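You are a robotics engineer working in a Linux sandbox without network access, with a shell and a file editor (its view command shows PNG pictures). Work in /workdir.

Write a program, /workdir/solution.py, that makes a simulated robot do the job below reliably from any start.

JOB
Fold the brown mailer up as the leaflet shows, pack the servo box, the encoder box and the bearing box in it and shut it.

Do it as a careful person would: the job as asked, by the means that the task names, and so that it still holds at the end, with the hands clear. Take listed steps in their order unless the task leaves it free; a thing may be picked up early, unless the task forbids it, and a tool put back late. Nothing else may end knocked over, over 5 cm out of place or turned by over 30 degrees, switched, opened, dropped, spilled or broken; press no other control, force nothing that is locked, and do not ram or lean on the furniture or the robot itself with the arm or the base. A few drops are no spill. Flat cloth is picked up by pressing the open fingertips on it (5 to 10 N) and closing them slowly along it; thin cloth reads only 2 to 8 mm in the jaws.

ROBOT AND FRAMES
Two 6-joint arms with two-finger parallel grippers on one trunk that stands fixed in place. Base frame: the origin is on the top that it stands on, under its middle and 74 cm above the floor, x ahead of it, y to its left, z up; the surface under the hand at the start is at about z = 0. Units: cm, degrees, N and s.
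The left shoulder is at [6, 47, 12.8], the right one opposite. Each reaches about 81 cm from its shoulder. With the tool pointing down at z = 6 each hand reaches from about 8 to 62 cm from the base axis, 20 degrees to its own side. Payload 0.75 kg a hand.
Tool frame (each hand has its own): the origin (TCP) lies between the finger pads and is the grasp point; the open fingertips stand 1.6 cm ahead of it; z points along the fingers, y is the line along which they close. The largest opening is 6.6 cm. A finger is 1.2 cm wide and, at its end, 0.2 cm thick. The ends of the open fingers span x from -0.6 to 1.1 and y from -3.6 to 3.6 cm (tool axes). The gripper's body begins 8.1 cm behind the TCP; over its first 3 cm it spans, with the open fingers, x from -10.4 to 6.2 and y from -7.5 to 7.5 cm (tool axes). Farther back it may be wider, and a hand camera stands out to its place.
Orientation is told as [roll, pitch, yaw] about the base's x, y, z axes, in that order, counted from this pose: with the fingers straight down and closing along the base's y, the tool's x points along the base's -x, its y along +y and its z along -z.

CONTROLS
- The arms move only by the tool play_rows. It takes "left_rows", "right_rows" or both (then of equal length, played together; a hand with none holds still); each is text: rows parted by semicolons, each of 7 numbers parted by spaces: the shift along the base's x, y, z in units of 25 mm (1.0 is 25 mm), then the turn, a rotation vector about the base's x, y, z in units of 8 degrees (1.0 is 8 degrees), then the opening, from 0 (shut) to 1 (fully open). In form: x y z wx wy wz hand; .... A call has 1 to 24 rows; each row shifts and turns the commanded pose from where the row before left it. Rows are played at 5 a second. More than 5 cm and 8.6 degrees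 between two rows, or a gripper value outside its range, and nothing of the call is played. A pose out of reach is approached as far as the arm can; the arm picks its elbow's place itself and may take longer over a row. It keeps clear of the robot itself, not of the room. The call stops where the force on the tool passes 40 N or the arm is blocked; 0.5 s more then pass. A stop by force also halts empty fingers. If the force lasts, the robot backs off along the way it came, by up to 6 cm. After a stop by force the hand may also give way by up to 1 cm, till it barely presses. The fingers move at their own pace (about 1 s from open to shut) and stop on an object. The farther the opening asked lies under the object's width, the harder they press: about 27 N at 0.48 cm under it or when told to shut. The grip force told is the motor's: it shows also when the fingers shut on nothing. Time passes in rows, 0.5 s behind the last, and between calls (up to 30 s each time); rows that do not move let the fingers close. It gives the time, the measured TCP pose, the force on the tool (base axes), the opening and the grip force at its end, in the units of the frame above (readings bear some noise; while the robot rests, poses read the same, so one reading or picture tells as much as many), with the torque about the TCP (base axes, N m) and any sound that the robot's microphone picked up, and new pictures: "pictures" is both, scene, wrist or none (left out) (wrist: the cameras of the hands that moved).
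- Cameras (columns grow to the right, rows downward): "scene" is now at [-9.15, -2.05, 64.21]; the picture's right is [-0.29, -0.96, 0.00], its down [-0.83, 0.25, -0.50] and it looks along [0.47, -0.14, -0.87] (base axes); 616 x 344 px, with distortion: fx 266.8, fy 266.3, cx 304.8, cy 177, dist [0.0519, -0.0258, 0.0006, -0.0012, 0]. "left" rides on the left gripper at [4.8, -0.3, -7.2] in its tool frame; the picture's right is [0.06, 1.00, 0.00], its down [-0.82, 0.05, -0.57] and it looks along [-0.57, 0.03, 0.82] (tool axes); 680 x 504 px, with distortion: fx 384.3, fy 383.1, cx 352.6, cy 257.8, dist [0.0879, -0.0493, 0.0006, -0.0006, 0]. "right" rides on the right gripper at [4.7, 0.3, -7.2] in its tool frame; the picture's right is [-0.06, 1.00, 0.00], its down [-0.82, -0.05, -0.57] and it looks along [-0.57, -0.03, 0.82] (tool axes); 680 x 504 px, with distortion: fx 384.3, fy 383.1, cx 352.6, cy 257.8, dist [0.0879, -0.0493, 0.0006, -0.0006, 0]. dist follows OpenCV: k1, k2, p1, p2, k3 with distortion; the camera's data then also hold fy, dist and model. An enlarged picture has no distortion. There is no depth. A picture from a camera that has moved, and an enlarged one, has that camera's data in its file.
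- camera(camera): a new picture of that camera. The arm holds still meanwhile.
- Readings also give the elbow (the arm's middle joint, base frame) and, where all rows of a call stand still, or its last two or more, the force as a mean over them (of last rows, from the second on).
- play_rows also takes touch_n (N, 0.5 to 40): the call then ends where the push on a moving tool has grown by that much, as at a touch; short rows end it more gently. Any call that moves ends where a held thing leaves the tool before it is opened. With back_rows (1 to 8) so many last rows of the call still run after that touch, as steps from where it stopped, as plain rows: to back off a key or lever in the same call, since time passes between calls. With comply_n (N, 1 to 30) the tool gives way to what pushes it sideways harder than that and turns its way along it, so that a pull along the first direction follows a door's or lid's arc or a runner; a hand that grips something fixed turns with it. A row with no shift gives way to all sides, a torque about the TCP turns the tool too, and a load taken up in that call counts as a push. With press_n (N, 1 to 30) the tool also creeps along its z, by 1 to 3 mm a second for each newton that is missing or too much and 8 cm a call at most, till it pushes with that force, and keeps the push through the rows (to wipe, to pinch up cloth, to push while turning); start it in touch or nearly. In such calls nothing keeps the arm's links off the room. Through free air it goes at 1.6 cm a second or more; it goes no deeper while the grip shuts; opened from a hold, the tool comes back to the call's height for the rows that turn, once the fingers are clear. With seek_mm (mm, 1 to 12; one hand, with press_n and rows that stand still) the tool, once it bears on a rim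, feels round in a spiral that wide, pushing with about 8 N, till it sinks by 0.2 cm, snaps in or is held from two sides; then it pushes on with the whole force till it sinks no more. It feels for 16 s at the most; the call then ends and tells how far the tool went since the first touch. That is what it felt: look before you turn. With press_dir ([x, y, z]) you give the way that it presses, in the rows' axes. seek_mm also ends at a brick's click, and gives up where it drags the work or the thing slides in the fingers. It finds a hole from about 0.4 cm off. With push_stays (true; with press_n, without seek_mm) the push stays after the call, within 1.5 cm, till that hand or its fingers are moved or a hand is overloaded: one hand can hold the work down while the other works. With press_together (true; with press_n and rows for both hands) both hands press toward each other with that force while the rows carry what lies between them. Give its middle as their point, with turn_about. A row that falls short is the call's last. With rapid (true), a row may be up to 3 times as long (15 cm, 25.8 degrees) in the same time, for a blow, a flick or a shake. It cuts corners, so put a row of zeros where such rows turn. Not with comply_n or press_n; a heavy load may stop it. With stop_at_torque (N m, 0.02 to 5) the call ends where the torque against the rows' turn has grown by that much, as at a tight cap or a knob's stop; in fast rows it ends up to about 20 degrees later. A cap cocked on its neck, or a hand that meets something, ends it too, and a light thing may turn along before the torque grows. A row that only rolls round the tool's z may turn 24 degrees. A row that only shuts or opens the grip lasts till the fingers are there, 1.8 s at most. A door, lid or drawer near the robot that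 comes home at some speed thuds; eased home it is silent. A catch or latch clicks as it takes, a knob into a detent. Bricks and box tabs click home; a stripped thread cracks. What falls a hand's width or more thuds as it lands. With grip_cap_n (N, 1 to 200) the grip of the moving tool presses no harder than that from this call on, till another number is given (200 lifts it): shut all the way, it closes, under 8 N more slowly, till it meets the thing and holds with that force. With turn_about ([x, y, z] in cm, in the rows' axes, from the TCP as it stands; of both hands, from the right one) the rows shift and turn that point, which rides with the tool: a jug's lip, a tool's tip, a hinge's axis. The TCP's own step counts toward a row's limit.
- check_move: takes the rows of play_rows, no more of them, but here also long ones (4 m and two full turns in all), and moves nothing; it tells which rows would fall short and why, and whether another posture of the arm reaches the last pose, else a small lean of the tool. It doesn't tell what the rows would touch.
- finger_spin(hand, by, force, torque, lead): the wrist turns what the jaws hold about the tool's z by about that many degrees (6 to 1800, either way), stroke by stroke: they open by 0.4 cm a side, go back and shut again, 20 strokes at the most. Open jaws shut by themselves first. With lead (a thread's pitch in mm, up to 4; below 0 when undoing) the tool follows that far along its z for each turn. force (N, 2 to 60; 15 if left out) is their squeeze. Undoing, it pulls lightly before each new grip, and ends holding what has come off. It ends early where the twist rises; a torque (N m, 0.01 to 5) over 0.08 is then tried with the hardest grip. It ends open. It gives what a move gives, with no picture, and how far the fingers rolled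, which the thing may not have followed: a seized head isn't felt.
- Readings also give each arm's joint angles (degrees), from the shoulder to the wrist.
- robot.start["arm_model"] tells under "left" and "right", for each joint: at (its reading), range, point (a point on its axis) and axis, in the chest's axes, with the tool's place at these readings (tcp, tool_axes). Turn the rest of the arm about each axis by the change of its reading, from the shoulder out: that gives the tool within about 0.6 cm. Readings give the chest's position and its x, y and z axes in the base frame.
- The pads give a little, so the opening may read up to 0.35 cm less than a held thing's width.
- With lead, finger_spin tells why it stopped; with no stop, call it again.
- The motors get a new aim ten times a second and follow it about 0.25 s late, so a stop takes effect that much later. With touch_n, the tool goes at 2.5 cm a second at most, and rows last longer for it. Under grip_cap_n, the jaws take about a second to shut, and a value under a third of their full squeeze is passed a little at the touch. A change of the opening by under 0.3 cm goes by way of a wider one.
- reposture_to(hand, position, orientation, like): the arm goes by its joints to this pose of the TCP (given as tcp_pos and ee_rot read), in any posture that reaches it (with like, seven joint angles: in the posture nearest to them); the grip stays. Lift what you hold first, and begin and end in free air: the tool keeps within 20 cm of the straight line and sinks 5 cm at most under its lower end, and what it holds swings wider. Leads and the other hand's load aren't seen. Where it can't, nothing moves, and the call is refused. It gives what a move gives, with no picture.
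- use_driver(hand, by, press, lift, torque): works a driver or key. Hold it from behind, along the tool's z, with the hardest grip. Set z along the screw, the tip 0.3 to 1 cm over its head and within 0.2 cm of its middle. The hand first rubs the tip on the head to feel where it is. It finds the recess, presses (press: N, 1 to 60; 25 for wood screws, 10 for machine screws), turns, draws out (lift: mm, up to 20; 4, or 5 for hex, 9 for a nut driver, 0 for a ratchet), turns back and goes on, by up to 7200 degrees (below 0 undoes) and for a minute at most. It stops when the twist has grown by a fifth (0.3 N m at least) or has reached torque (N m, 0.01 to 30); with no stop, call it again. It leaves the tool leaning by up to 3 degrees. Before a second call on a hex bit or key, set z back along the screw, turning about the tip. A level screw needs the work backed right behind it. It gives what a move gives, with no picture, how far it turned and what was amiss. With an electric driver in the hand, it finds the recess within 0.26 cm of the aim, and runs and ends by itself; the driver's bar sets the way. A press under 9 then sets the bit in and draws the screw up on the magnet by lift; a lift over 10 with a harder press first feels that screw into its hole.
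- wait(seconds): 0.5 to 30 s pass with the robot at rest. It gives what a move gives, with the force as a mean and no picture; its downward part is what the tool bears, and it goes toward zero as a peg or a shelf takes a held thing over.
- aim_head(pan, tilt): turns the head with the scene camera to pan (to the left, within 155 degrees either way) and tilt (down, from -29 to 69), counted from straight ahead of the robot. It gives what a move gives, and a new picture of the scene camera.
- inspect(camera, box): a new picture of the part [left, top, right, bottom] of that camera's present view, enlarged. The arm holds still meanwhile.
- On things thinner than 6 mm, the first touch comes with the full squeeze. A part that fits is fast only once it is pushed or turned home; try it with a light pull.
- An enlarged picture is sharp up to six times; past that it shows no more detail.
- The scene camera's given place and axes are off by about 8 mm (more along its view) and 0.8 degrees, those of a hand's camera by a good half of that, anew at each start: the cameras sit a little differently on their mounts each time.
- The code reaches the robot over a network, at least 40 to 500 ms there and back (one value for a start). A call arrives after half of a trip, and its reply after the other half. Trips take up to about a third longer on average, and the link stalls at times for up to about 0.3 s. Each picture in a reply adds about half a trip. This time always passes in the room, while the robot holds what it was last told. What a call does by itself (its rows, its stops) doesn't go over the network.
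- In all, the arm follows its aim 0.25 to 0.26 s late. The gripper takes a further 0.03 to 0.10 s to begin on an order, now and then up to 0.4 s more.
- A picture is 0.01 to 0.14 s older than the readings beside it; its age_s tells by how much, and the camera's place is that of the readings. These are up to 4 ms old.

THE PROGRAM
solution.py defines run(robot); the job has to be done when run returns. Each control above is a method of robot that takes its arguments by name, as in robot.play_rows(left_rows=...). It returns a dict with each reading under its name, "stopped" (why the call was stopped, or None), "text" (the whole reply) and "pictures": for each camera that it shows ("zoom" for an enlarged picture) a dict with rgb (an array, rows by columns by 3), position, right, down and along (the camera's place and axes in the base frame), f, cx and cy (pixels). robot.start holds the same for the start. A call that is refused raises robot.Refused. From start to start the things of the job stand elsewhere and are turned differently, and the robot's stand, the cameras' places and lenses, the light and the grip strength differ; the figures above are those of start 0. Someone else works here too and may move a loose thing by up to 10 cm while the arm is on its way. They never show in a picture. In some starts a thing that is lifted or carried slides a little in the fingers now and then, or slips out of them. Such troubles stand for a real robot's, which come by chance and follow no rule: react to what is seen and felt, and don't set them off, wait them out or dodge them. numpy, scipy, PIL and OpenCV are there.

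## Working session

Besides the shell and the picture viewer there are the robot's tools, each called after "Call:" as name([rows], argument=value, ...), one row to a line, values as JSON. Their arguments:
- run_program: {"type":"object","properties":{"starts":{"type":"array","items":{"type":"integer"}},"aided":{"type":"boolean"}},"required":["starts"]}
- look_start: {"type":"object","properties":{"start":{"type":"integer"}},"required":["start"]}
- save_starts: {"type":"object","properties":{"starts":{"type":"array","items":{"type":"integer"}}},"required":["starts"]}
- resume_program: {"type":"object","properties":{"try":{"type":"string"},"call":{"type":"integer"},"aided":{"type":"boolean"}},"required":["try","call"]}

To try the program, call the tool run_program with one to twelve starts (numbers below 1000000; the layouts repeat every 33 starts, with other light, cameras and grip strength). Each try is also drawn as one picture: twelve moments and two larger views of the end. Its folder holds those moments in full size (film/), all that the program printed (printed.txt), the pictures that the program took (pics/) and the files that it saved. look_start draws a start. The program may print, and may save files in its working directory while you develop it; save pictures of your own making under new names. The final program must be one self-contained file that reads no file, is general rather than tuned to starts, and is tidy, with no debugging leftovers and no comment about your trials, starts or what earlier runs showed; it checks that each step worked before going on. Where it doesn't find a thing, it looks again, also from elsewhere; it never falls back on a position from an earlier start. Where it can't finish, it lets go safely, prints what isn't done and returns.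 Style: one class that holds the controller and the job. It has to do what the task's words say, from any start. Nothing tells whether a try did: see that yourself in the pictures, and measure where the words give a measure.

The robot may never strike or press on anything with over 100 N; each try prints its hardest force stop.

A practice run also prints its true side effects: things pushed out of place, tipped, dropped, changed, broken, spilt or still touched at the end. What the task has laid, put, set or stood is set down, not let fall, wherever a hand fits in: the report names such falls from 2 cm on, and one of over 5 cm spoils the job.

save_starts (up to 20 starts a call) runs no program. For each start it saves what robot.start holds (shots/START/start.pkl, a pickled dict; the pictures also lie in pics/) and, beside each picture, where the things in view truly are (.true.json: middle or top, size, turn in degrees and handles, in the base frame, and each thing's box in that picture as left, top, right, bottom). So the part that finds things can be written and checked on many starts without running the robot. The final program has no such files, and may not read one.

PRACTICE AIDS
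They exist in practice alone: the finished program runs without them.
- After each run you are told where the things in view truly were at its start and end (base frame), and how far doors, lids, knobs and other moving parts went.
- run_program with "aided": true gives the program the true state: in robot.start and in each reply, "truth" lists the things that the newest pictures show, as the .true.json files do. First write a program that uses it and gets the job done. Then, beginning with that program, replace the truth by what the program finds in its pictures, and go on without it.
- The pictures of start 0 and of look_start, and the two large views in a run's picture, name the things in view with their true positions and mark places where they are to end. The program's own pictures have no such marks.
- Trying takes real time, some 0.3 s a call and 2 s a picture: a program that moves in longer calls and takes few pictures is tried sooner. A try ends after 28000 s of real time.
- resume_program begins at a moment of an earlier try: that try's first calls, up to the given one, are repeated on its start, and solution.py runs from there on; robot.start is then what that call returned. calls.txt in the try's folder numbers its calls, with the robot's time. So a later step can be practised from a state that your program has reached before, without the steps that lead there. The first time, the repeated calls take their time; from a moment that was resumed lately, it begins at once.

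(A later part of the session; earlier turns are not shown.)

```bash
cd /workdir && cat src/20_motion.py src/30_sight.py
```

```text
class MailerJob:
    """The controller of both arms and the job that it does with them."""

    def __init__(self, robot):
        self.robot = robot
        self.reply = robot.start
        self.arms = {hand: self.describe_arm(hand) for hand in HANDS}
        self.mounts = {camera: np.zeros(6) for camera in (*HANDS, "scene")}
        self.state = dict.fromkeys([*PANELS, "x", "y", "yaw"], 0.0)
        self.edge = 45.0
        self.clicks = 0
        self.packed, self.missed = set(), set()
        self.cameras = {hand: self.view(hand, robot.start["pictures"][hand]) for hand in HANDS}
        self.overview = None

    # ---------------------------------------------------------------- readings

    def describe_arm(self, hand):
        start = self.robot.start
        model, chest = start["arm_model"][hand], np.array(start["chest position"])
        axes = np.array(model["axis"])[JOINTS]
        arm = SimpleNamespace(
            at=np.array(model["at"])[JOINTS], limits=np.array(model["range"])[JOINTS],
            points=np.array(model["point"])[JOINTS] + chest, axes=axes / np.linalg.norm(axes, axis=1)[:, None],
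            tcp=np.array(model["tcp"]) + chest, tool=Rotation.from_matrix(np.array(model["tool_axes"]).T).as_matrix(),
            offsets=np.zeros(6), opening=start[hand + "_opening"], trust=0.0, loaded=False, pressing=False, pin=None)
        arm.q = arm.at.copy()
        arm.aim = arm.q - SAG_PER_NM * weight_torque(arm, arm.q)
        arm.asked = min(arm.opening, FULL_OPENING)
        arm.goal = arm.q.copy()
        return arm

    def call(self, name, **args):
        """Calls a control and takes in the readings that come back."""
        try:
            reply = getattr(self.robot, name)(**args)
        except self.robot.Refused as refusal:
            raise RuntimeError(f"{name} was refused: {refusal}") from refusal
        self.clicks += str(reply.get("heard")).count("click")
        if "left_tcp_pos" in reply:
            self.reply = reply
            for hand, arm in self.arms.items():
                q = np.array(reply[hand + "_joint angles"])[JOINTS]
                exact, _ = inverse(arm, np.array(reply[hand + "_tcp_pos"]), read_axes(reply[hand + "_ee_rot"]), q)
                arm.q = exact if np.abs(exact - q).max() < 0.5 else q
                arm.opening = reply[hand + "_opening"]
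            for hand, arm in self.arms.items():
                if arm.pin and not reply["stopped"] and hand + "_still pressing with" not in reply:
                    arm.pin = None
                    raise RuntimeError(f"the {hand} hand has lost its hold on the mailer")
        return reply

    def pose(self, hand):
        """Where the middle of the fingertips truly is, and the tool's axes."""
        arm = self.arms[hand]
        tcp, tool = forward(arm, arm.q + arm.offsets)[:2]
        return tcp + TIP * tool[:, 2], tool

    def goal(self, hand):
        """The fingertips' pose that the last move was meant to end in."""
        arm = self.arms[hand]
        tcp, tool = forward(arm, arm.goal + arm.offsets)[:2]
        return tcp + TIP * tool[:, 2], tool

    # ---------------------------------------------------------------- motion

    def line(self, hand, poses, step=2.5):
        """Joint path (with openings) along straight lines through poses (tip, axes, opening)."""
        arm = self.arms[hand]
        (tip, tool), opening, q = self.goal(hand), arm.asked, arm.goal + arm.offsets
        path = []
        for pose in poses:
            to_tip, to_tool, to_opening = (tuple(pose) + (None, None))[:3]
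            to_tip = tip if to_tip is None else np.asarray(to_tip, float)
            to_tool = tool if to_tool is None else to_tool
            opening = opening if to_opening is None else to_opening
            swing = to_rotvec(to_tool @ tool.T)
            count = int(np.ceil(max(np.linalg.norm(to_tip - tip) / step, np.linalg.norm(swing) / 5, 1e-9)))
            for share in np.arange(1, count + 1) / count:
                axes = from_rotvec(swing * share) @ tool
                q, error = inverse(arm, tip + (to_tip - tip) * share - TIP * axes[:, 2], axes, q)
                if error > 0.3 or np.any(np.abs(q - arm.offsets - arm.limits.mean(1)) > np.ptp(arm.limits, axis=1) / 2):
                    raise RuntimeError(f"the {hand} hand cannot reach {np.round(to_tip, 1)}")
                path.append((q - arm.offsets, opening))
            tip, tool = to_tip, to_tool
        return path

    def posture(self, hand, tip, tool, bend=1):
        """Joint angles that bring the fingertips to a pose, with the wrist bent down (1) or up (-1)."""
        arm = self.arms[hand]
        for roll in (0, 90, -90):
            q, error = inverse(arm, tip - TIP * tool[:, 2], tool, arm.at * vec(1, 1, 1, 0, 1, 0) + vec(0, 0, 0, roll, 0, 0))
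            if sin(q[4]) * bend < 0:
                q[3:] = q[3] + 180, -q[4], q[5] + 180
            q = (q - arm.offsets + 180) % 360 - 180
            if error < 0.05 and np.all((arm.limits[:, 0] < q) & (q < arm.limits[:, 1])):
                return q
        raise RuntimeError(f"the {hand} hand cannot reach {np.round(tip, 1)}")

    def swing(self, hand, corners, opening):
        """Joint path on which all joints turn evenly from one set of angles to the next."""
        arm, path = self.arms[hand], []
        for start, end in zip(corners, corners[1:]):
            poses = [forward(arm, q)[:2] for q in np.linspace(start, end, 11)]
            pace = max(max(np.linalg.norm(b[0] - a[0]) / 3.5, np.linalg.norm(to_rotvec(b[1] @ a[1].T)) / 6.5)
                       for a, b in zip(poses, poses[1:]))
            count = int(np.ceil(max(10 * pace, np.abs(end - start).max() / 9, 1)))
            path += [(q, opening) for q in np.linspace(start, end, count + 1)[1:]]
        return path

    def room(self, hand, opening):
        """A function that tells how far an arm at given joint angles is from everything else."""
        arm, other = self.arms[hand], self.arms[OTHER[hand]]
        rots, shifts = stacked_poses(self.state)
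        lows, highs = (np.array([np.r_[pick(panel.outline, axis=0), 0] for panel in PANELS.values()])[:, None]
                       for pick in (np.min, np.max))
        others, other_radii = arm_spheres(other, other.q, other.opening)

        def clearance(q):
            centres, radii = arm_spheres(arm, q, opening)
            local = (centres - shifts[:, None]) @ rots
            card = np.linalg.norm(local - np.clip(local, lows, highs), axis=2).min(0) - CARD / 2
            table = np.hypot(np.maximum(centres[:, 0] - self.edge, 0), np.maximum(centres[:, 2] - 1, 0))
            mast = np.hypot(centres[:, 0], centres[:, 1]) - MAST
            base = np.linalg.norm(centres - arm.points[1] * vec(1, 1, 0), axis=1) - BASE
            hands = (cdist(centres, others) - other_radii).min(1)
            overhang = centres[len(HAND), 0] + 2 - self.edge if arm.loaded else -np.inf
            return min((np.min([card, table, mast, base, hands], axis=0) - radii).min(), -overhang)
        return clearance

    def route(self, hand, end, opening):
        """Corners of a short way by the joints to the given angles that keeps clear of everything."""
        arm = self.arms[hand]
        start, clearance = arm.goal, self.room(hand, max(opening, arm.opening))
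        ends = [(q, clearance(q)) for q in (start, end)]

        def length(corners):
            return np.linalg.norm(np.diff(corners, axis=0) * REACH_PER_DEGREE, axis=1).sum()

        def is_clear(a, b):
            count = int(length([a, b]) / 1.2) + 2
            for share in (0.5 + 0.618 * np.arange(count)) % 1:
                q = a + (b - a) * share
                needed = min([1.6] + [gap - 0.15 + 0.1 * length([q, at]) for at, gap in ends])
                if clearance(q) < needed or q[4] * np.sign(end[4]) < min(12, abs(start[4]), abs(end[4])):
                    return False
            return True

        random = np.random.default_rng(0)
        low, high = arm.limits[:, 0] + 3, np.minimum(arm.limits[:, 1] - 3, FOLDED)
        ways = [[start, end]]
        for spread in np.linspace(4, 30, 500):
            detour = spread * (random.normal(size=6) * vec(0.8, 0.6, 0.9, 0.6, 0.6, 0.6) - vec(0, 0.5, 0, 0, 0, 0))
            shares = random.choice([[0, 1], [0, 0], [1, 1], [0.5, 0.5], [0.2, 0.8]])
            ways.append([start, *(np.clip(start + (end - start) * share + detour, low, high) for share in set(shares)), end])
            ways[-1][1:-1] = sorted(ways[-1][1:-1], key=lambda q: length([start, q]))
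        for corners in sorted(ways, key=length):
            if all(is_clear(a, b) for a, b in zip(corners, corners[1:])):
                return corners
        raise RuntimeError(f"the {hand} hand finds no free way")

    def rows(self, arm, path, sliding):
        """Rows that make the arm follow a joint path, with its sag made up for, and its lag unless it is sliding."""
        tcp, tool = forward(arm, arm.aim)[:2]
        last, rows = arm.q, []
        torque = weight_torque(arm, last)
        side = np.clip((arm.aim + SAG_PER_NM * torque - last) / (DEAD_BAND + DEAD_BAND_PER_NM * abs(torque)), -1, 1)
        lead = arm.aim + SAG_PER_NM * weight_torque(arm, arm.goal) - arm.goal
        for q, opening in path:
            torque = weight_torque(arm, q)
            side = np.clip(side + (q - last) / 0.06, -1, 1)
            aim = q + (lead if sliding else side * (DEAD_BAND + DEAD_BAND_PER_NM * abs(torque))) - SAG_PER_NM * torque
            to_tcp, to_tool = forward(arm, aim)[:2]
            shift, swing = to_tcp - tcp, to_rotvec(to_tool @ tool.T)
            excess = max(1, np.linalg.norm(shift) / 4.9, np.linalg.norm(swing) / 8.5)
            shift, swing = shift / excess, swing / excess
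            tcp, tool, last = tcp + shift, from_rotvec(swing) @ tool, q
            rows.append(" ".join(f"{v:.4f}" for v in (*shift / 2.5, *swing / 8, opening / FULL_OPENING)))
        arm.aim = inverse(arm, tcp, tool, aim)[0]
        arm.goal, arm.asked = path[-1]
        return ";".join(rows)

    def play(self, paths, free=False, sliding=False, **options):
        """Plays joint paths, one for each hand named. In free air, what an arm misses corrects its aim."""
        length = max(len(path) for path in paths.values())
        paths = {hand: path + path[-1:] * (length - len(path)) for hand, path in paths.items()}
        first = 0
        while first < length:
            before = {hand: self.arms[hand].q for hand in paths}
            rows = {hand + "_rows": self.rows(self.arms[hand], path[first:first + 24], sliding)
                    for hand, path in paths.items()}
            reply = self.call("play_rows", **rows, **options)
            if reply["stopped"]:
                for hand in HANDS:
                    self.rest(hand)
                    self.arms[hand].pin = None
                if "left the tool" not in reply["stopped"]:
                    raise RuntimeError(reply["stopped"])
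                for hand in paths:
                    if self.arms[hand].loaded:
                        self.arms[hand].loaded = False
                        raise RuntimeError("the box has slipped from the fingers")
                first += max(int(re.search(r"row (\d+)", reply["stopped"])[1]) - 1, 1)
                continue
            first += 24
            for hand in paths:
                arm, fell_short = self.arms[hand], any(key.startswith(hand + " hand out of reach") for key in reply)
                if fell_short and np.linalg.norm(self.pose(hand)[0] - self.goal(hand)[0]) > 2.5:
                    self.rest(hand)
                    raise RuntimeError(f"the {hand} hand falls short of its way")
                if free or fell_short:
                    moved = np.abs(arm.q - before[hand]) > 0.3
                    arm.aim += np.where(moved, (arm.q - arm.goal) * (1 - 0.7 * arm.trust), 0)
                    arm.trust = max(arm.trust, float(moved[:3].all()))

    def rest(self, hand):
        """Takes the place where an arm has come to rest as its goal."""
        arm = self.arms[hand]
        arm.aim = arm.q - SAG_PER_NM * weight_torque(arm, arm.q)
        arm.goal, arm.trust = arm.q.copy(), 0.0

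    def go(self, hand, tip, tool, opening=None, bend=1):
        """Moves through free air to a pose. The wrist bends over to its other side far from everything."""
        arm = self.arms[hand]
        end = self.posture(hand, np.asarray(tip, float), tool, bend)
        opening = arm.asked if opening is None else opening
        if end[4] * arm.q[4] < 0:
            before, after = (vec(25, -10, 115, 0, 35 * side, 0) for side in (-bend, bend))
            self.play({hand: self.swing(hand, self.route(hand, before, opening), opening)}, free=True)
            tcp, axes = forward(arm, after)[:2]
            angles = Rotation.from_matrix(axes @ np.diag([-1.0, 1, -1])).as_euler("xyz", degrees=True)
            self.call("reposture_to", hand=hand, position=tcp.tolist(), orientation=angles.tolist(),
                      like=np.insert(after, 2, 0).tolist())
            arm.aim, arm.goal, arm.trust = after, arm.q.copy(), 0.0
        self.play({hand: self.swing(hand, self.route(hand, end, opening), opening)}, free=True)

    def move(self, hand, *poses, step=2.5, free=False, **options):
        self.play({hand: self.line(hand, poses, step)}, free, **options)

    def ease(self, hand, tip, tool, opening):
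        """How comfortable a pose is for an arm: above zero it is within reach, off its limits and clear."""
        arm = self.arms[hand]
        try:
            q = self.posture(hand, tip, tool)
        except RuntimeError:
            return -np.inf
        stretch = np.linalg.norm(forward(arm, q)[2][4] - arm.points[1])
        spare = np.minimum(q - arm.limits[:, 0], np.minimum(arm.limits[:, 1], FOLDED + 4) - q).min()
        return min((56 - stretch) / 2, (q[4] - 15) / 5, spare / 5, self.room(hand, opening)(q) + 1.5)

    def back_out(self, hand, distance=9.0):
        """Takes the push off a hand and draws it back along its fingers, or else straight up."""
        arm = self.arms[hand]
        if arm.pressing:
            arm.pressing, arm.pin = False, None
            self.move(hand, *[(None,)] * 6, press_n=1, press_dir=DOWN)
            self.rest(hand)
            self.move(hand, (self.pose(hand)[0] + 1.5 * Z,), step=0.5, free=True)
        tip, tool = self.goal(hand)
        try:
            path = self.line(hand, [(tip - distance * tool[:, 2],)], 1.5)
        except RuntimeError:
            path = self.line(hand, [(tip + distance / 2 * Z,)], 1.5)
        self.play({hand: path}, free=True)

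    def stand_by(self, hand):
        """Takes a hand to its own side of the table, out of the other's way and the camera's."""
        if self.arms[hand].pressing:
            self.back_out(hand)
        tip = vec(28, 42 * SIDES[hand], 21)
        if np.linalg.norm(self.pose(hand)[0] - tip) > 3:
            self.go(hand, tip, leaning(Z, X))
< truncated lines 275-354 >
...els, pixels) / spacing[:, None], 0).sum(1) * 2.5
        return SimpleNamespace(view=view, panels=panels[found], local=local[found], across=across[found],
                               pixels=(pixels + miss[:, None] * across)[found],
                               weight=(share * np.where(outline, 1, 0.4))[found],
                               score=share @ np.where(outline, 2.0 * close - 1, 0.7 * close - 0.25),
                               support=share @ (close & outline) / max(share @ outline, 1))

    def fit(self, views, state, unknowns, reaches=(28, 20, 12, 6, 4)):
        """Adjusts unknowns, each (holder, key, expected value, spread), till the mailer's rims match the views."""
        def misses():
            rots, shifts = stacked_poses(state)
            return np.concatenate([dot(self.project(m.view, turned(rots[m.panels], m.local) + shifts[m.panels])
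                                       - m.pixels, m.across) for m in matches])

        for reach in reaches:
            matches = [m for m in (self.match(view, state, reach) for view in views) if m]
            if not matches:
                return -np.inf, 0.0
            miss, weight, slopes = misses(), np.concatenate([m.weight for m in matches]) / 9, []
            for holder, key, _, spread in unknowns:
                holder[key] += 0.01 * spread
                slopes.append((misses() - miss) / 0.01)
                holder[key] -= 0.01 * spread
            slopes, step = np.array(slopes), np.zeros(len(unknowns))
            strain = vec(*((holder[key] - expected) / spread for holder, key, expected, spread in unknowns))
            for scale in reach * vec(0.6, 0.4, 0.3, 0.25, 0.25):
                weighted = slopes * weight / (1 + ((miss + step @ slopes) / scale) ** 2)
                step = np.linalg.solve(weighted @ slopes.T + np.eye(len(step)), -weighted @ miss - strain)
            for (holder, key, _, spread), change in zip(unknowns, step):
                holder[key] += change * spread
        return sum(m.score for m in matches), np.mean([m.support for m in matches])

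    def misfit(self, view, state):
        """How many points of a grid over a picture are brown where a state has no card, or the other way round."""
        eye, axes = self.camera_pose(view)
        pixels = np.stack(np.meshgrid(*(np.arange(10, size - 10, 11) for size in view.size)), axis=-1)
        rays = np.c_[pixels.reshape(-1, 2), np.ones(pixels.size // 2)] @ np.linalg.inv(view.lens).T @ axes.T
        points = eye + rays * (eye[2] / np.maximum(-rays[:, 2:], 0.1))
        card = np.isfinite(first_hit(eye, points, *stacked_poses(state))[0])
        return np.sum((card != (sample(view.maps["brown"], pixels).ravel() > 0.27)) & self.in_sight(view, points))

    def best_state(self, views, guesses, spreads):
        """Of several guesses at the mailer's state, each fitted to the views, the best, and how well it fits."""
        fits = []
        for guess in guesses:
            state = {**self.state, **guess}
            unknowns = [(state, key, state[key], spread) for key, spread in spreads.items()]
            score, support = self.fit(views, state, unknowns)
            fits.append((score - sum(self.misfit(view, state) for view in views), support, state))
        _, support, state = max(fits, key=lambda fit: fit[0])
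        return state, support

    def plan_view(self, view, name, middle, yaw, height, half, cell):
        """A colour map as it would look from straight above: rows along a frame's y, columns along its x."""
        y, x = np.meshgrid(*(np.arange(-round(size / cell), round(size / cell) + 1) * cell for size in half[::-1]),
                           indexing="ij")
        points = np.stack([x, y, 0 * x], axis=-1) @ turn(Z, yaw).T + vec(*middle[:2], height)
        pixels = self.project(view, points)
        return sample(view.maps[name], pixels), points, np.all((pixels > 0) & (pixels < view.size), axis=2)

    def spot_blank(self, view):
        """Finds the flat blank in a view of the table."""
        brown, points, seen = self.plan_view(view, "brown", (15, 0), 0, CARD, (32, 60), 0.5)
        card = cv2.morphologyEx(((brown > 0.3) & seen).astype(np.uint8), cv2.MORPH_OPEN, np.ones((7, 7)))
        count, labels, stats, _ = cv2.connectedComponentsWithStats(card)
        if count < 2:
            return self.state, 0.0
        middle = points[labels == 1 + stats[1:, cv2.CC_STAT_AREA].argmax()].mean(0)
        guesses = [dict(x=middle[0] + 4 * cos(yaw), y=middle[1] + 4 * sin(yaw), yaw=yaw) for yaw in range(-180, 180, 15)]
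        return self.best_state([view], guesses, dict(x=10, y=10, yaw=30))

    def spot_edge(self, view):
        """How far ahead the table's front edge lies, or None if a view does not show it."""
        light, points, seen = self.plan_view(view, "light", (40, 0), 0, 0, (16, 52), 0.1)
        brown = self.plan_view(view, "brown", (40, 0), 0, 0, (16, 52), 0.1)[0]
        values = np.exp(light)
        rise = (values[:, 8:] - values[:, :-8]) * (seen & (brown < 0.2))[:, :-8]
        rise *= (light[:, 8:] - light[:, :-8] > 0.25) & (brown[:, 8:] < 0.2)
        best = rise.argmax(1)
        marks = points[np.arange(len(best)), best + 4][rise.max(1) > 0]
        if len(marks) < 150:
            return None
        ahead = marks[(cdist(marks[:, :1], marks[:, :1]) < 0.4).sum(1).argmax(), 0]
        near = np.abs(marks[:, 0] - ahead) < 0.6
        return np.median(marks[near, 0]) if near.sum() > 150 else None

    def spot_box(self, view, name, middle, half, floor=0.0):
        """The place and turn of a small box that lies within a half length and width of a point, or None."""
        box = BOXES[name]
        view.maps[box.colour] = colour_map(view.rgb, box.colour)
        tint, points, seen = self.plan_view(view, box.colour, middle, 0, floor + box.height, half, 0.25)
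        tint = cv2.blur(np.clip(tint, 0, 0.5) * seen, (9, 9))
        templates = label_template(box.length, box.width, 0.12)
        for _ in range(3):
            if tint.max() < 0.09:
                break
            peak = points[np.unravel_index(tint.argmax(), tint.shape)]

            def placed(yaw):
                maps = [self.plan_view(view, key, peak, yaw, peak[2], (7.5, 5.5), 0.12) for key in ("light", box.colour)]
                likeness = sum(cv2.matchTemplate(image, template, cv2.TM_CCOEFF_NORMED) / 2
                               for image, template in zip((maps[0][0], np.clip(maps[1][0], 0, 0.4)), templates))
                cell = np.add(np.unravel_index(likeness.argmax(), likeness.shape), np.array(templates[0].shape) // 2)
                return likeness.max(), maps[0][1][tuple(cell)], yaw

            rough = max(map(placed, range(0, 360, 10)), key=lambda result: result[0])[2]
            likeness, place, yaw = max(map(placed, rough + np.arange(-7, 8)), key=lambda result: result[0])
            if likeness > 0.55:
                return SimpleNamespace(place=place * vec(1, 1, 0), yaw=yaw, likeness=likeness)
            tint[np.linalg.norm(points - peak, axis=2) < 5] = 0
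        return None

    def camera_unknowns(self, camera):
        """What is not known of a camera's place: the errors of its mount and of the joints that carry it."""
        if camera == "scene":
            return [(self.mounts[camera], i, 0.0, spread) for i, spread in enumerate((0.8, 0.8, 1.2, 0.8, 0.8, 0.8))]
        return ([(self.mounts[camera], i, 0.0, spread) for i, spread in enumerate((0.3, 0.3, 0.4, 0.5, 0.5, 0.5))]
                + [(self.arms[camera].offsets, i, 0.0, spread) for i, spread in enumerate((1, 1, 1, 2.5, 2.5, 2.5))])

    def fit_hand(self, views):
        """Fits a hand's errors to its pictures of the flat blank, from several guesses at its newest picture's aim."""
        hand = views[-1].camera
        mount, offsets = self.mounts[hand], self.arms[hand].offsets
        before, fits = (mount.copy(), offsets.copy()), []
        for tilt, pan in [(0, 0)] if len(views) > 2 else [(a, b) for a in (0, -6, 6) for b in (0, -6, 6)]:
            mount[:], offsets[:] = before[0] + vec(0, 0, 0, tilt, pan, 0), before[1]
            fits.append((*self.fit(views, self.state, self.camera_unknowns(hand), (40, 30, 20, 12, 8)),
                         mount.copy(), offsets.copy()))
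        _, _, mount[:], offsets[:] = max(fits, key=lambda fit: fit[0])

    def look_at(self, points):
        """Takes a picture of the part of the scene camera's view that holds given points."""
        pixels = self.project(self.overview, points)
        middle = (pixels.min(0) + pixels.max(0)) / 2
        half = np.minimum(np.maximum(np.ptp(pixels, axis=0) / 2 + 22, (130, 73)), self.overview.size / 2)
        middle = np.clip(middle, half, self.overview.size - half)
        return self.look("scene", [int(value) for value in (*(middle - half), *(middle + half))])

    def rim(self):
        rots, shifts = stacked_poses(self.state)
        return turned(rots[RIM_PANEL], RIM_PLACE) + shifts[RIM_PANEL]

    def viewpoint(self, hand, target, direction, distance, roll):
        """The pose that puts a hand's camera at a distance from a target, which then shows above the fingertips."""
        tool = leaning(direction, turn(direction, roll) @ -Z) @ turn(Y, 20)
        return target + distance * direction + tool @ (TIP * Z - self.cameras[hand].eye), tool

    def peer(self, hand, target, directions, distance):
        """Takes a picture of a target with a hand's camera, from the easiest of several directions."""
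        poses = [self.viewpoint(hand, target, unit(direction), distance, roll)
                 for direction in directions for roll in range(-150, 181, 30)]
        here = self.goal(hand)[1]
        self.go(hand, *max(poses, key=lambda pose: min(self.ease(hand, *pose, FULL_OPENING), 4)
                           - np.linalg.norm(to_rotvec(pose[1] @ here.T)) / 200), FULL_OPENING)
        return self.look(hand)

    def locate(self, angles=None, others=(), hand=None, target=None):
        """Measures where the mailer stands, and the angles named, each given with its expected value and spread.

        Other guesses may be given beside the expected one. With a hand, that one's camera looks at a target too.
        """
        angles = angles or {}
        self.state.update({name: expected for name, (expected, _) in angles.items()})
        sagging = "lid" if self.state["left inner"] > 60 else "back"
        spreads = {"x": 4, "y": 4, "yaw": 12, sagging: 3, **{name: spread for name, (_, spread) in angles.items()}}
        views = []
        if hand:
            ways = [self.way(x, SIDES[hand] * y, z) for x, y, z in ((0.5, 0.6, 0.8), (0.3, 0.7, 0.8), (0.6, 0.45, 0.7))]
            views.append(self.peer(hand, target, ways, 26))
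        views.append(self.look_at(self.rim()))
        state, support = self.best_state(views, [{}, *others], spreads)
        if support < 0.8:
            state, support = self.search(views + [self.look("scene")], [{}, *others], spreads)
        if support < 0.5:
            raise RuntimeError("the mailer is not seen as it should be")
        self.state = state

    def search(self, views, guesses, spreads):
        """Looks for the mailer all round the place where it was."""
        moves = [dict(x=self.state["x"] + x, y=self.state["y"] + y, yaw=self.state["yaw"] + yaw)
                 for x in (0, -6, 6) for y in (0, -6, 6) for yaw in (0, -20, 20)]
        state, _ = self.best_state(views[-1:], [{**guess, **move} for guess in guesses for move in moves], spreads)
        place = {key: state[key] for key in ("x", "y", "yaw")}
        return self.best_state(views, [state] + [{**guess, **place} for guess in guesses], spreads)

    def find_blank(self):
        """Turns the head to the table and finds the flat blank on it."""
        for errors in (*self.mounts.values(), *(arm.offsets for arm in self.arms.values())):
            errors[:] = 0
        self.overview = self.view("scene", self.call("aim_head", pan=0, tilt=69)["pictures"]["scene"])
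        for _ in range(3):
            self.state, _ = self.spot_blank(self.overview)
            place = [(self.state, key, self.state[key], 5) for key in ("x", "y", "yaw")]
            support = self.fit([self.overview], self.state, place + self.camera_unknowns("scene"), (8, 4, 4))[1]
            for hand in HANDS:
                self.stand_by(hand)
            if support > 0.6:
                return
            self.overview = self.look("scene")
        raise RuntimeError("the flat mailer is not found")

    def calibration_poses(self, hand, count):
        """Easy poses with the wrist at very different angles, from which a hand's camera sees much of the blank."""
        random, rim, poses, joints = np.random.default_rng(1), self.rim(), [], []
        for _ in range(2000):
            target = self.at(random.uniform(-8, 10), SIDES[hand] * random.uniform(-6, 16), 0)
            bearing, tilt = random.uniform(0, 360), random.uniform(5, 50)
            direction = vec(sin(tilt) * cos(bearing), sin(tilt) * sin(bearing), cos(tilt))
            tip, tool = self.viewpoint(hand, target, direction, random.uniform(22, 30), random.uniform(0, 360))
            if tip[2] > 10 and self.ease(hand, tip, tool, FULL_OPENING) > 1.5:
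                q = self.posture(hand, tip, tool)
                view = SimpleNamespace(**{**vars(self.cameras[hand]), "joints": {hand: (q, FULL_OPENING)}})
                if self.room(hand, FULL_OPENING)(q) > 5 and self.in_sight(view, rim).sum() > 330:
                    poses.append((tip, tool))
                    joints.append(q * vec(2, 2, 1.5, 1, 1.5, 0.6))
            if len(poses) == 6 * count:
                break
        chosen = [int(np.argmax([tip[2] for tip, _ in poses]))]
        while len(chosen) < count:
            chosen.append(cdist(joints, np.array(joints)[chosen]).min(1).argmax())
        return [poses[i] for i in chosen[:1] + sorted(chosen[1:], key=lambda i: joints[i][3])]

    def calibrate(self):
        """Finds the errors of both arms' joints and of all cameras' mounts from pictures of the flat blank."""
        views = [self.look_at(self.rim())]
        for hand in HANDS:
            own = []
            for pose in self.calibration_poses(hand, 9):
                self.go(hand, *pose, FULL_OPENING)
                own.append(self.look(hand))
                self.fit_hand(own)
            self.stand_by(hand)
            views += own
        views.append(self.look_at(self.rim()))
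        unknowns = [(self.state, key, self.state[key], 5) for key in ("x", "y", "yaw")]
        unknowns += [unknown for camera in self.mounts for unknown in self.camera_unknowns(camera)]
        self.fit(views, self.state, unknowns, (12, 8, 5, 4, 4))
        supports = [getattr(self.match(view, self.state, 4), "support", 0) for view in views]
        self.edge = self.spot_edge(views[-1]) or self.spot_edge(self.look("scene")) or self.edge
        return np.percentile(supports, 15) > 0.7 and self.edge < 45
```

```bash
cd /workdir && sed -n 1,82p src/30_sight.py
```

```text
    # ---------------------------------------------------------------- seeing

    def look(self, camera, box=None):
        """Takes a picture, of a part of the camera's view if a box is given."""
        if box is None:
            return self.view(camera, self.call("camera", camera=camera)["pictures"][camera])
        return self.view(camera, self.call("inspect", camera=camera, box=box)["pictures"]["zoom"])

    def view(self, camera, picture):
        """A picture made ready for measuring, with the camera's place on its mount and the arms that it shows."""
        lens = np.array([[picture["f"], 0, picture["cx"]], [0, picture.get("fy", picture["f"]), picture["cy"]], [0, 0, 1]])
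        rgb = picture["rgb"] if picture.get("dist") is None else cv2.undistort(picture["rgb"], lens, vec(*picture["dist"]))
        eye, axes = vec(*picture["position"]), np.column_stack([picture[key] for key in ("right", "down", "along")])
        view = SimpleNamespace(camera=camera, lens=lens, size=vec(*rgb.shape[1::-1]), rgb=rgb, maps=card_maps(rgb),
                               eye=eye, axes=axes, joints={hand: (arm.q, arm.opening) for hand, arm in self.arms.items()})
        if camera in HANDS:
            tcp, tool = forward(self.arms[camera], self.arms[camera].q)[:2]
            view.eye, view.axes = (eye - tcp) @ tool, tool.T @ axes
        return view

    def camera_pose(self, view):
        """Where the camera truly was, and its axes."""
        mount = self.mounts[view.camera]
        eye, axes = view.eye + view.axes @ mount[:3], view.axes @ from_rotvec(mount[3:])
        if view.camera not in HANDS:
            return eye, axes
        arm = self.arms[view.camera]
        tcp, tool = forward(arm, view.joints[view.camera][0] + arm.offsets)[:2]
        return tcp + tool @ eye, tool @ axes

    def project(self, view, points):
        eye, axes = self.camera_pose(view)
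        seen = (points - eye) @ axes @ view.lens.T
        return seen[..., :2] / np.maximum(seen[..., 2:], 1e-3)

    def in_sight(self, view, points):
        """Which points lie in a picture and not behind the robot."""
        eye, pixels = self.camera_pose(view)[0], self.project(view, points)
        seen = np.all((pixels > 8) & (pixels < view.size - 8), axis=1)
        for hand, (q, opening) in view.joints.items():
            centres, radii = arm_spheres(self.arms[hand], q, opening)
            seen &= ~behind(eye, points, centres, radii + (0.3 if hand == view.camera else 0.7))
        return seen & ~behind(eye, points, np.linspace(vec(0, 0, 0), vec(-9, 0, 30), 12), np.linspace(5, 3, 12))

    def match(self, view, state, reach):
        """Finds the visible rims of the mailer in a picture, up to so many pixels from where a state puts them."""
        rots, shifts = stacked_poses(state)
        eye = self.camera_pose(view)[0]
        normals, outs = rots[RIM_PANEL, :, 2], turned(rots[RIM_PANEL], RIM_OUT)
        places = turned(rots[RIM_PANEL], RIM_PLACE) + shifts[RIM_PANEL]
        aside = np.cross(np.cross(normals, outs), places - eye)
        aside *= (np.sign(dot(aside, outs)) / (np.linalg.norm(aside, axis=1) + 1e-9))[:, None]
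        depth = np.linalg.norm(places - eye, axis=1)
        share, beyond = first_hit(eye, places + 0.55 * aside, rots, shifts)
        outline = np.isinf(share)
        seen = (first_hit(eye, places + 0.1 * aside, rots, shifts)[0] > 1 - 0.5 / depth) & self.in_sight(view, places)
        seen &= outline | (np.abs(dot(normals, rots[beyond, :, 2])) < 0.9)
        if seen.sum() < 10:
            return None
        face = (outline * np.sign(dot(normals, aside)) * CARD / 2)[seen, None]
        panels, local, outline = RIM_PANEL[seen], RIM_PLACE[seen] + face * Z, outline[seen]
        places = places[seen] + face * normals[seen]
        pixels = self.project(view, places)
        across = (self.project(view, places + 0.05 * np.cross(normals, outs)[seen]) - pixels) @ [[0, 1], [-1, 0]]
        across *= (np.sign(dot(across, self.project(view, places + 0.05 * aside[seen]) - pixels))
                   / (np.linalg.norm(across, axis=1) + 1e-9))[:, None]
        offsets = np.arange(-reach - 2, reach + 2.1, 0.5)
        lines = pixels[:, None] + offsets[:, None] * across[:, None]
        brown, light = (sample(view.maps[name], lines) for name in ("brown", "light"))
        steps = np.where(outline[:, None], (brown[:, :-8] - brown[:, 8:]) / 0.2,
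                         np.abs(light[:, :-8] - light[:, 8:]) / 0.15 * (np.minimum(brown[:, :-8], brown[:, 8:]) > 0.3))
        best = (steps * (1 - 0.3 * np.abs(offsets[4:-4]) / reach)).argmax(1)
        miss, found = offsets[best + 4], steps[np.arange(len(best)), best] > 1
        lines = pixels[:, None] + (miss[:, None] + np.arange(-3.5, 3.6, 0.5))[..., None] * across[:, None]
        fall = np.maximum(-np.diff(sample(view.maps["warmth"], lines)), 0.01) ** 2
        miss = miss + outline * (fall @ np.arange(-3.25, 3.3, 0.5)) / fall.sum(1)
        close = found & (np.abs(miss) < 1.5 + 0.12 * view.lens[0, 0] / depth[seen])
        spacing = 0.45 * view.lens[0, 0] / depth[seen]
        share = 1 / np.maximum(1.5 - cdist(pixels, pixels) / spacing[:, None], 0).sum(1) * 2.5
        return SimpleNamespace(view=view, panels=panels[found], local=local[found], across=across[found],
                               pixels=(pixels + miss[:, None] * across)[found],
```

```bash
cd /workdir && sed -n 1,300p src/40_skills.py
```

```text
    # ---------------------------------------------------------------- handling the mailer

    def way(self, *direction):
        """A direction of the mailer's frame in the base frame."""
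        return turn(Z, self.state["yaw"]) @ vec(*direction)

    def at(self, *place):
        """A place of the mailer's frame in the base frame."""
        return vec(self.state["x"], self.state["y"], 0) + self.way(*place)

    def slant(self, hand, bearing, elevation, roll):
        """Tool axes with the wrist at a bearing (from the mailer's front toward the hand's side) and an elevation."""
        flat = self.way(cos(bearing), SIDES[hand] * sin(bearing), 0)
        shaft, up = cos(elevation) * flat + sin(elevation) * Z, cos(elevation) * Z - sin(elevation) * flat
        return leaning(shaft, turn(shaft, SIDES[hand] * roll) @ up)

    def upright(self, hand, tip):
        """Tool axes that point down at a place, leaning toward the shoulder as far as the reach asks."""
        toward = (self.arms[hand].points[1] - tip) * vec(1, 1, 0)
        lean = np.interp(np.linalg.norm(toward), (20, 60), (-10, 35))
        return leaning(cos(lean) * Z + sin(lean) * unit(toward), X)

    def ensure(self, what, done, act, measure, tries=3):
        """Acts and measures till something is done. After a mishap the hands draw back first."""
        for _ in range(tries):
            if done():
                return
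            try:
                act()
            except RuntimeError as trouble:
                print(f"{what}: {trouble}")
                self.let_go()
            measure()
        if not done():
            raise RuntimeError(f"could not {what}")

    def let_go(self):
        """Sets down what the hands carry, frees the card and draws both hands clear."""
        for hand, arm in sorted(self.arms.items(), key=lambda item: item[1].pressing):
            for _ in range(2):
                try:
                    if arm.loaded:
                        self.set_down_anywhere(hand)
                    if arm.asked < 0.1 < arm.opening - 0.1 and not arm.pressing:
                        self.move(hand, (None, None, 3))
                    if self.room(hand, arm.opening)(arm.q) < 2:
                        self.back_out(hand)
                    break
                except RuntimeError as trouble:
                    print(f"drawing the {hand} hand back: {trouble}")

    def press(self, poses, force, height, give=1.2):
        """Sets shut fingertips down on places, from a height, and presses.

        A soft arm creeps outward as it presses, so the hand is drawn in by some way as the force grows.
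        """
        for hand, (place, tool) in poses.items():
            place = place + (0.6 * abs(tool[2, 0]) + 0.2 * abs(tool[2, 1])) * Z
            self.go(hand, place + height * Z, tool, 0)
            self.move(hand, (place + 1.5 * Z,), free=True)
            self.move(hand, (place + 0.6 * Z,), step=0.5, free=True)
        tips, reached = {hand: self.goal(hand)[0] for hand in poses}, 0
        for push, count in ((6, 4), (3 + force / 2, 3), (force, 4)) if force > 6 else ((force, 12),):
            paths = {}
            for hand, tip in tips.items():
                inward = give / force * unit((self.arms[hand].points[1] - tip) * vec(1, 1, 0))
                paths[hand] = self.line(hand, [(tip + inward * n,) for n in np.linspace(reached, push, count + 1)[1:]])
                self.arms[hand].pressing = True
            self.play(paths, press_n=push, press_dir=DOWN, push_stays=push == force)
            reached = push

    def pin(self, hand, spot, tool, height):
        """Holds the mailer down at a spot with one hand. A tightly folded arm is nearer its force limit and presses less."""
        arm = self.arms[hand]
        if arm.pin == spot:
            return
        for name in HANDS:
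            if self.arms[name].pressing:
                self.stand_by(name)
        place = self.at(*spot, CARD)
        self.press({hand: (place, tool)}, np.interp(self.posture(hand, place, tool)[2], (135, 152), (20, 16)), height)
        arm.pin = spot
        self.locate()

    def stands_at(self, x, y, yaw, within):
        miss = vec(self.state["x"] - x, (self.state["y"] - y) / 2, (self.state["yaw"] - yaw) / 4)
        return np.abs(miss).max() < within

    def drag(self, x, y, yaw):
        """Slides the blank to a place under the pressing fingertips of both hands."""
        spots = {"left": (-1.5, 12.5), "right": (-1.5, -8.5)}

        def act():
            places = {hand: self.at(*spot, CARD) for hand, spot in spots.items()}
            self.press({hand: (place, self.upright(hand, place)) for hand, place in places.items()}, 5, 5, give=0.3)
            for _ in range(3):
                paths, start = {}, dict(self.state)
                count = 6 + 2.5 * max(abs(x - start["x"]), abs(y - start["y"]), abs(yaw - start["yaw"]) / 4)
                for hand, spot in spots.items():
                    lag, tips = self.goal(hand)[0] - self.at(*spot, 0), []
                    for share in (1 - cos(steps(0, 180, 180 / count))) / 2:
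                        middle = (1 - share) * self.at(0, 0, 0) + share * vec(x, y, 0)
                        tips.append(middle + turn(Z, (1 - share) * start["yaw"] + share * yaw) @ vec(*spot, 0) + lag)
                    paths[hand] = self.line(hand, [(tip, self.upright(hand, tip)) for tip in tips], step=9)
                self.play(paths, sliding=True, press_n=5, press_dir=DOWN)
                self.state.update(x=x, y=y, yaw=yaw)
                self.locate(others=[start])
                if self.stands_at(x, y, yaw, 0.5):
                    break
            for hand in spots:
                self.back_out(hand, 4)

        self.ensure("slide the blank", lambda: self.stands_at(x, y, yaw, 1), act, self.locate, tries=4)

    def shift(self, x, y, yaw):
        """Slides the mailer to a place by its front wall. The pinch also sets that wall exactly upright."""
        self.stand_by("left")
        if self.arms["right"].pressing:
            self.back_out("right")
        tool = leaning(self.way(0, -sin(22), cos(22)), self.way(0, 1, 0))
        grip = self.at(WALL_X, -1 if self.state["right wing"] > 30 else -4, 3.8)
        above = grip + self.way(7 * cos(self.state["front"]), 0, 4.5)
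        self.go("right", above + 3.5 * Z, tool, 4.5)
        self.move("right", (above,), free=True)
        self.move("right", (grip,), step=1)
        self.move("right", (grip, tool, 0))
        if not 0.05 < self.arms["right"].opening < 0.8:
            raise RuntimeError("the front wall is not between the fingers")
        self.state["front"] = 89.5
        self.locate()
        rot = turn(Z, yaw - self.state["yaw"])
        grip = vec(x, y, 0.1) + rot @ (grip - self.at(0, 0, 0))
        self.move("right", (grip, rot @ tool), step=1)
        self.state.update(x=x, y=y, yaw=yaw)
        self.move("right", (None, None, 4))
        self.move("right", (grip + 6 * Z,), (grip + self.way(2, 0, 8),), step=1.5)

    def carry(self, x, y, yaw, within):
        self.ensure("move the mailer", lambda: self.stands_at(x, y, yaw, within), lambda: self.shift(x, y, yaw), self.locate)

    def overfold(self, hand, pose_at, start, angle, seconds, wall=None):
        """Pushes a panel round to an angle and holds it there, adding gently what the soft arm falls short by."""
        def short():
            tip = self.pose(hand)[0]
            return angle - min(np.arange(angle - 40, angle + 20), key=lambda a: np.linalg.norm(pose_at(a)[0] - tip))

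        asked = angle - 4
        self.move(hand, *map(pose_at, steps(start, asked, 7)), step=1)
        if wall:
            place = [self.state[key] for key in ("x", "y", "yaw")]
            self.locate({wall: (angle - 12, 10 if wall == "back" else 1)})
            if not self.stands_at(*place, 2.5):
                self.move(hand, *map(pose_at, steps(asked, 72, 8)), step=1.5)
                raise RuntimeError("the mailer slides from under the holding hand")
        for _ in range(seconds // 5):
            while short() > 1 and asked < angle + 17 and np.linalg.norm(self.reply[hand + "_force"]) < 30:
                asked += 3
                self.move(hand, pose_at(asked))
            if short() < -3:
                asked -= 4
                self.move(hand, pose_at(asked))
            self.call("wait", seconds=5)
        self.move(hand, *map(pose_at, [*steps(asked, 112, 8), *steps(112, 72, 3)]), step=1.5)

    def round_crease(self, wall, radius, angle, y):
        """The place just outside the front or back wall when it stands at an angle."""
        outward = WALL_X + radius * cos(angle) + 0.55 * sin(angle)
        return self.at(outward if wall == "front" else -outward, y, CARD / 2 + radius * sin(angle) - 0.55 * cos(angle))

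    # ---------------------------------------------------------------- front and back wall

    def scoop_pose(self, y, z):
        """The open left hand with its lower fingertip at a place beside the back wall's ear."""
        tool = leaning(self.way(0, cos(31), sin(31)), self.way(-1, 0, 0))
        return self.at(-11.6, y, z) + FULL_OPENING / 2 * tool[:, 1] * np.sign(tool[2, 1]), tool, FULL_OPENING

    def fork_pose(self, angle):
        """The open left hand round the back wall's end, with its lower finger behind the wall."""
        inward, upward = between(angle, (14, 31, 0), (30, 23, 0), (45, 13, 4), (60, 2, 8), (75, -3, 12), (90, -5, 14),
                                 (110, -15, 16), (125, -24, 14))
        up, inside = self.way(-cos(angle), 0, sin(angle)), self.way(sin(angle), 0, cos(angle))
        tool = leaning(cos(upward) * (self.way(0, cos(inward), 0) + sin(inward) * inside) + sin(upward) * up, up)
        gap = 0.15 + max(0, 2 * np.tan(np.radians(inward - 5)))
        lower = self.at(-WALL_X, 8.5, CARD / 2) + 5.9 * up - gap * inside
        return lower + FULL_OPENING / 2 * tool[:, 1] * np.sign(tool[:, 1] @ inside), tool, FULL_OPENING

    def lift_back_wall(self):
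        """Tips the blank over the table's edge, gets a finger under its rear and swings the back wall up."""
        self.drag(self.edge - 4.5, np.interp(self.edge, (34, 39), (-19.5, -17)), 0)
        self.go("left", *self.scoop_pose(21, 12), bend=-1)
        self.move("left", self.scoop_pose(19.5, 3), free=True)
        self.move("left", self.scoop_pose(18, 0.7), step=1, free=True)
        place = self.at(9, 2, 0.45)
        self.go("right", place + 8 * Z, leaning(self.way(0.3, -0.45, 0.83), self.way(1, 0.2, 0)), 0)
        self.move("right", (place + Z,), free=True)
        wanted = place[2] - (place[0] - self.edge) * np.tan(np.radians(11))
        depth = wanted - 0.2
        for _ in range(4):
            self.move("right", (vec(*place[:2], depth),), step=0.3)
            miss = self.pose("right")[0][2] - wanted
            if miss < 0.1:
                break
            depth -= min(0.6, 1.5 * miss)
        self.move("left", self.scoop_pose(12.5, 0.7), step=0.7)
        self.move("right", (place + Z,), step=0.4)
        self.move("right", (place + 4 * Z,), free=True)
        self.state["left back ear"] = 20
        self.pin("right", (0, 4), leaning(self.way(0.55, -0.45, 0.7), self.way(1, 0.5, 0)), 3)
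        self.move("left", self.fork_pose(14), step=0.7)
        self.move("left", *map(self.fork_pose, steps(14, 120, 5)), step=1)
        self.call("wait", seconds=20)
        self.move("left", *map(self.fork_pose, steps(120, 52, 10)), step=1.5)
        tip = self.goal("left")[0]
        self.move("left", (tip + self.way(0, 12, 1.5),), (tip + self.way(-6, 16, 8),), free=True)
        self.back_out("right", 3)

    def back_wall_pose(self, angle):
        """The shut left hand behind the back wall."""
        *shaft, housing, y = between(angle, (52, -0.25, 0.95, 0.2, -0.2, 9.3), (65, -0.3, 0.94, 0.15, -0.3, 9.3),
                                     (78, -0.4, 0.9, 0.15, -0.5, 9.3), (90, -0.55, 0.8, 0.2, -0.5, 9),
                                     (100, -0.65, 0.7, 0.3, -0.3, 6), (112, -0.65, 0.65, 0.4, 0, 2),
                                     (140, -0.55, 0.62, 0.55, 0, 2))
        return self.round_crease("back", 6.5, angle, y), leaning(self.way(*shaft), self.way(housing, 0, 1)), 0

    def fold_back_wall(self, angle):
        """Folds the raised back wall far over, from behind."""
        if self.state["x"] > self.edge - 7.5:
            self.drag(*between(self.edge, (33, 24.3, -11, -12), (41, 31.3, -17, -2)))
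        self.pin("right", (2.5, -16), self.slant("right", 80, 48, 30), 4)
        start = min(self.state["back"] - 10, 58)
        tip, tool, _ = self.back_wall_pose(start)
        self.go("left", tip + self.way(-3, 13, 2), tool, 0, bend=-1)
        self.move("left", (tip + self.way(-3, 10, 0.5),), free=True)
        self.move("left", (tip + self.way(-2, 5, 0.5),), (tip,), step=1.5)
        self.overfold("left", self.back_wall_pose, start, angle, 30, "back")
        tip = self.goal("left")[0]
        self.move("left", (tip + self.way(-2.5, 3, 0),), (tip + self.way(-4, 10, 0),), (tip + self.way(-3, 16, 3),), free=True)

    def front_wall_pose(self, angle):
        """The shut right hand before the front wall."""
        shaft = between(angle, (80, 0.5, -0.7, 0.52), (100, 0.45, -0.6, 0.66))
        return self.round_crease("front", 5.6, angle, 8.5), leaning(self.way(*shaft), self.way(0, 1, 1)), 0

    def fold_front_wall(self, angle):
        """Hooks the front wall from below where it overhangs the table, and folds it far over."""
        self.pin("left", (-1.5, 16.3), self.slant("left", 85, 58, 90), 5)
        start = max(self.state["front"] - 25, 0)
        tip, tool, _ = self.front_wall_pose(start)
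        if start < 15:
            self.go("right", self.at(15.8, 8.5, 8), tool, 0)
            self.move("right", (self.at(15.8, 8.5, 0),), (self.at(15.3, 8.5, -2.8),), free=True)
            self.move("right", (self.at(12.6, 8.5, -2.5),), (self.at(12.3, 8.5, 0),), step=0.5)
        else:
            self.go("right", tip + self.way(4, -2, 3), tool, 0)
        self.overfold("right", self.front_wall_pose, start, angle, 30, "front")
        self.back_out("right", 8)

    def raise_walls(self):
        """Step 2 of the leaflet: the back wall and the front wall stand up."""
        def measure_back(expected):
            ears = {f"{hand} back ear": (-15, 15) if expected > 70 else (3, 4) for hand in HANDS}
            self.locate({"back": (expected, 20), **ears}, [dict(back=angle) for angle in (0, 25, 45, 65, 80, 100)])

        def measure_front():
            ears = {f"{hand} front ear": (-20, 15) for hand in HANDS}
            self.locate({"front": (88, 20), **ears}, [dict(front=angle) for angle in (0, 30, 55, 75, 100)],
                        "right", self.at(6, -7, 3))

        self.ensure("lift the back wall", lambda: self.state["back"] > 35, self.lift_back_wall, lambda: measure_back(55))
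        for wall, fold, measure in (("back", self.fold_back_wall, lambda: measure_back(88)),
                                    ("front", self.fold_front_wall, measure_front)):
            angles = iter((152, 157, 162))
            self.ensure(f"fold the {wall} wall up", lambda: self.state[wall] > 76, lambda: fold(next(angles)), measure)

    # ---------------------------------------------------------------- ears and side walls

    def end_place(self, hand, x):
        """The mailer's place at a distance ahead where one hand can work on the end on its side."""
        return x, -0.6 * SIDES[hand] * (35.3 - x), -3 * SIDES[hand]

    def fold_ear(self, hand, wall):
        """Folds one ear far in, pushing it from the side."""
        name, side, ahead = f"{hand} {wall} ear", SIDES[hand], 1 if wall == "front" else -1
        leans, start = self.state[wall], min(self.state[name], 0) - 24

        def pose_at(angle):
            state = {**self.state, name: angle, wall: np.interp(angle, (0, 40, 100, 150), (leans, 90, 90, 84))}
            bearing = np.interp(angle, (-60, -20, 20, 90, 150), (55, 65, 70, 85, 100) if ahead > 0 else (92, 92, 90, 82, 62))
            return on_panel(state, name, ahead * (WALL_X + 3), side * (EAR_Y + 5), -0.7), self.slant(hand, bearing, 40, 90), 0

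        tip, tool, _ = pose_at(start)
        outward = self.way(-ahead * sin(start + 24), side * cos(start + 24), 0)
        self.go(hand, tip + 4 * outward + 8 * Z, tool, 0)
        self.move(hand, (tip + 4 * outward + Z,), (tip + 3 * outward,), free=True)
        self.move(hand, (tip,), step=1)
        self.overfold(hand, pose_at, start, 150, 20)
        tip = self.goal(hand)[0]
        self.move(hand, (tip + self.way(0, 4 * side, 2),), (tip + self.way(0, 8 * side, 8),), free=True)
        self.state[name] = 90
```

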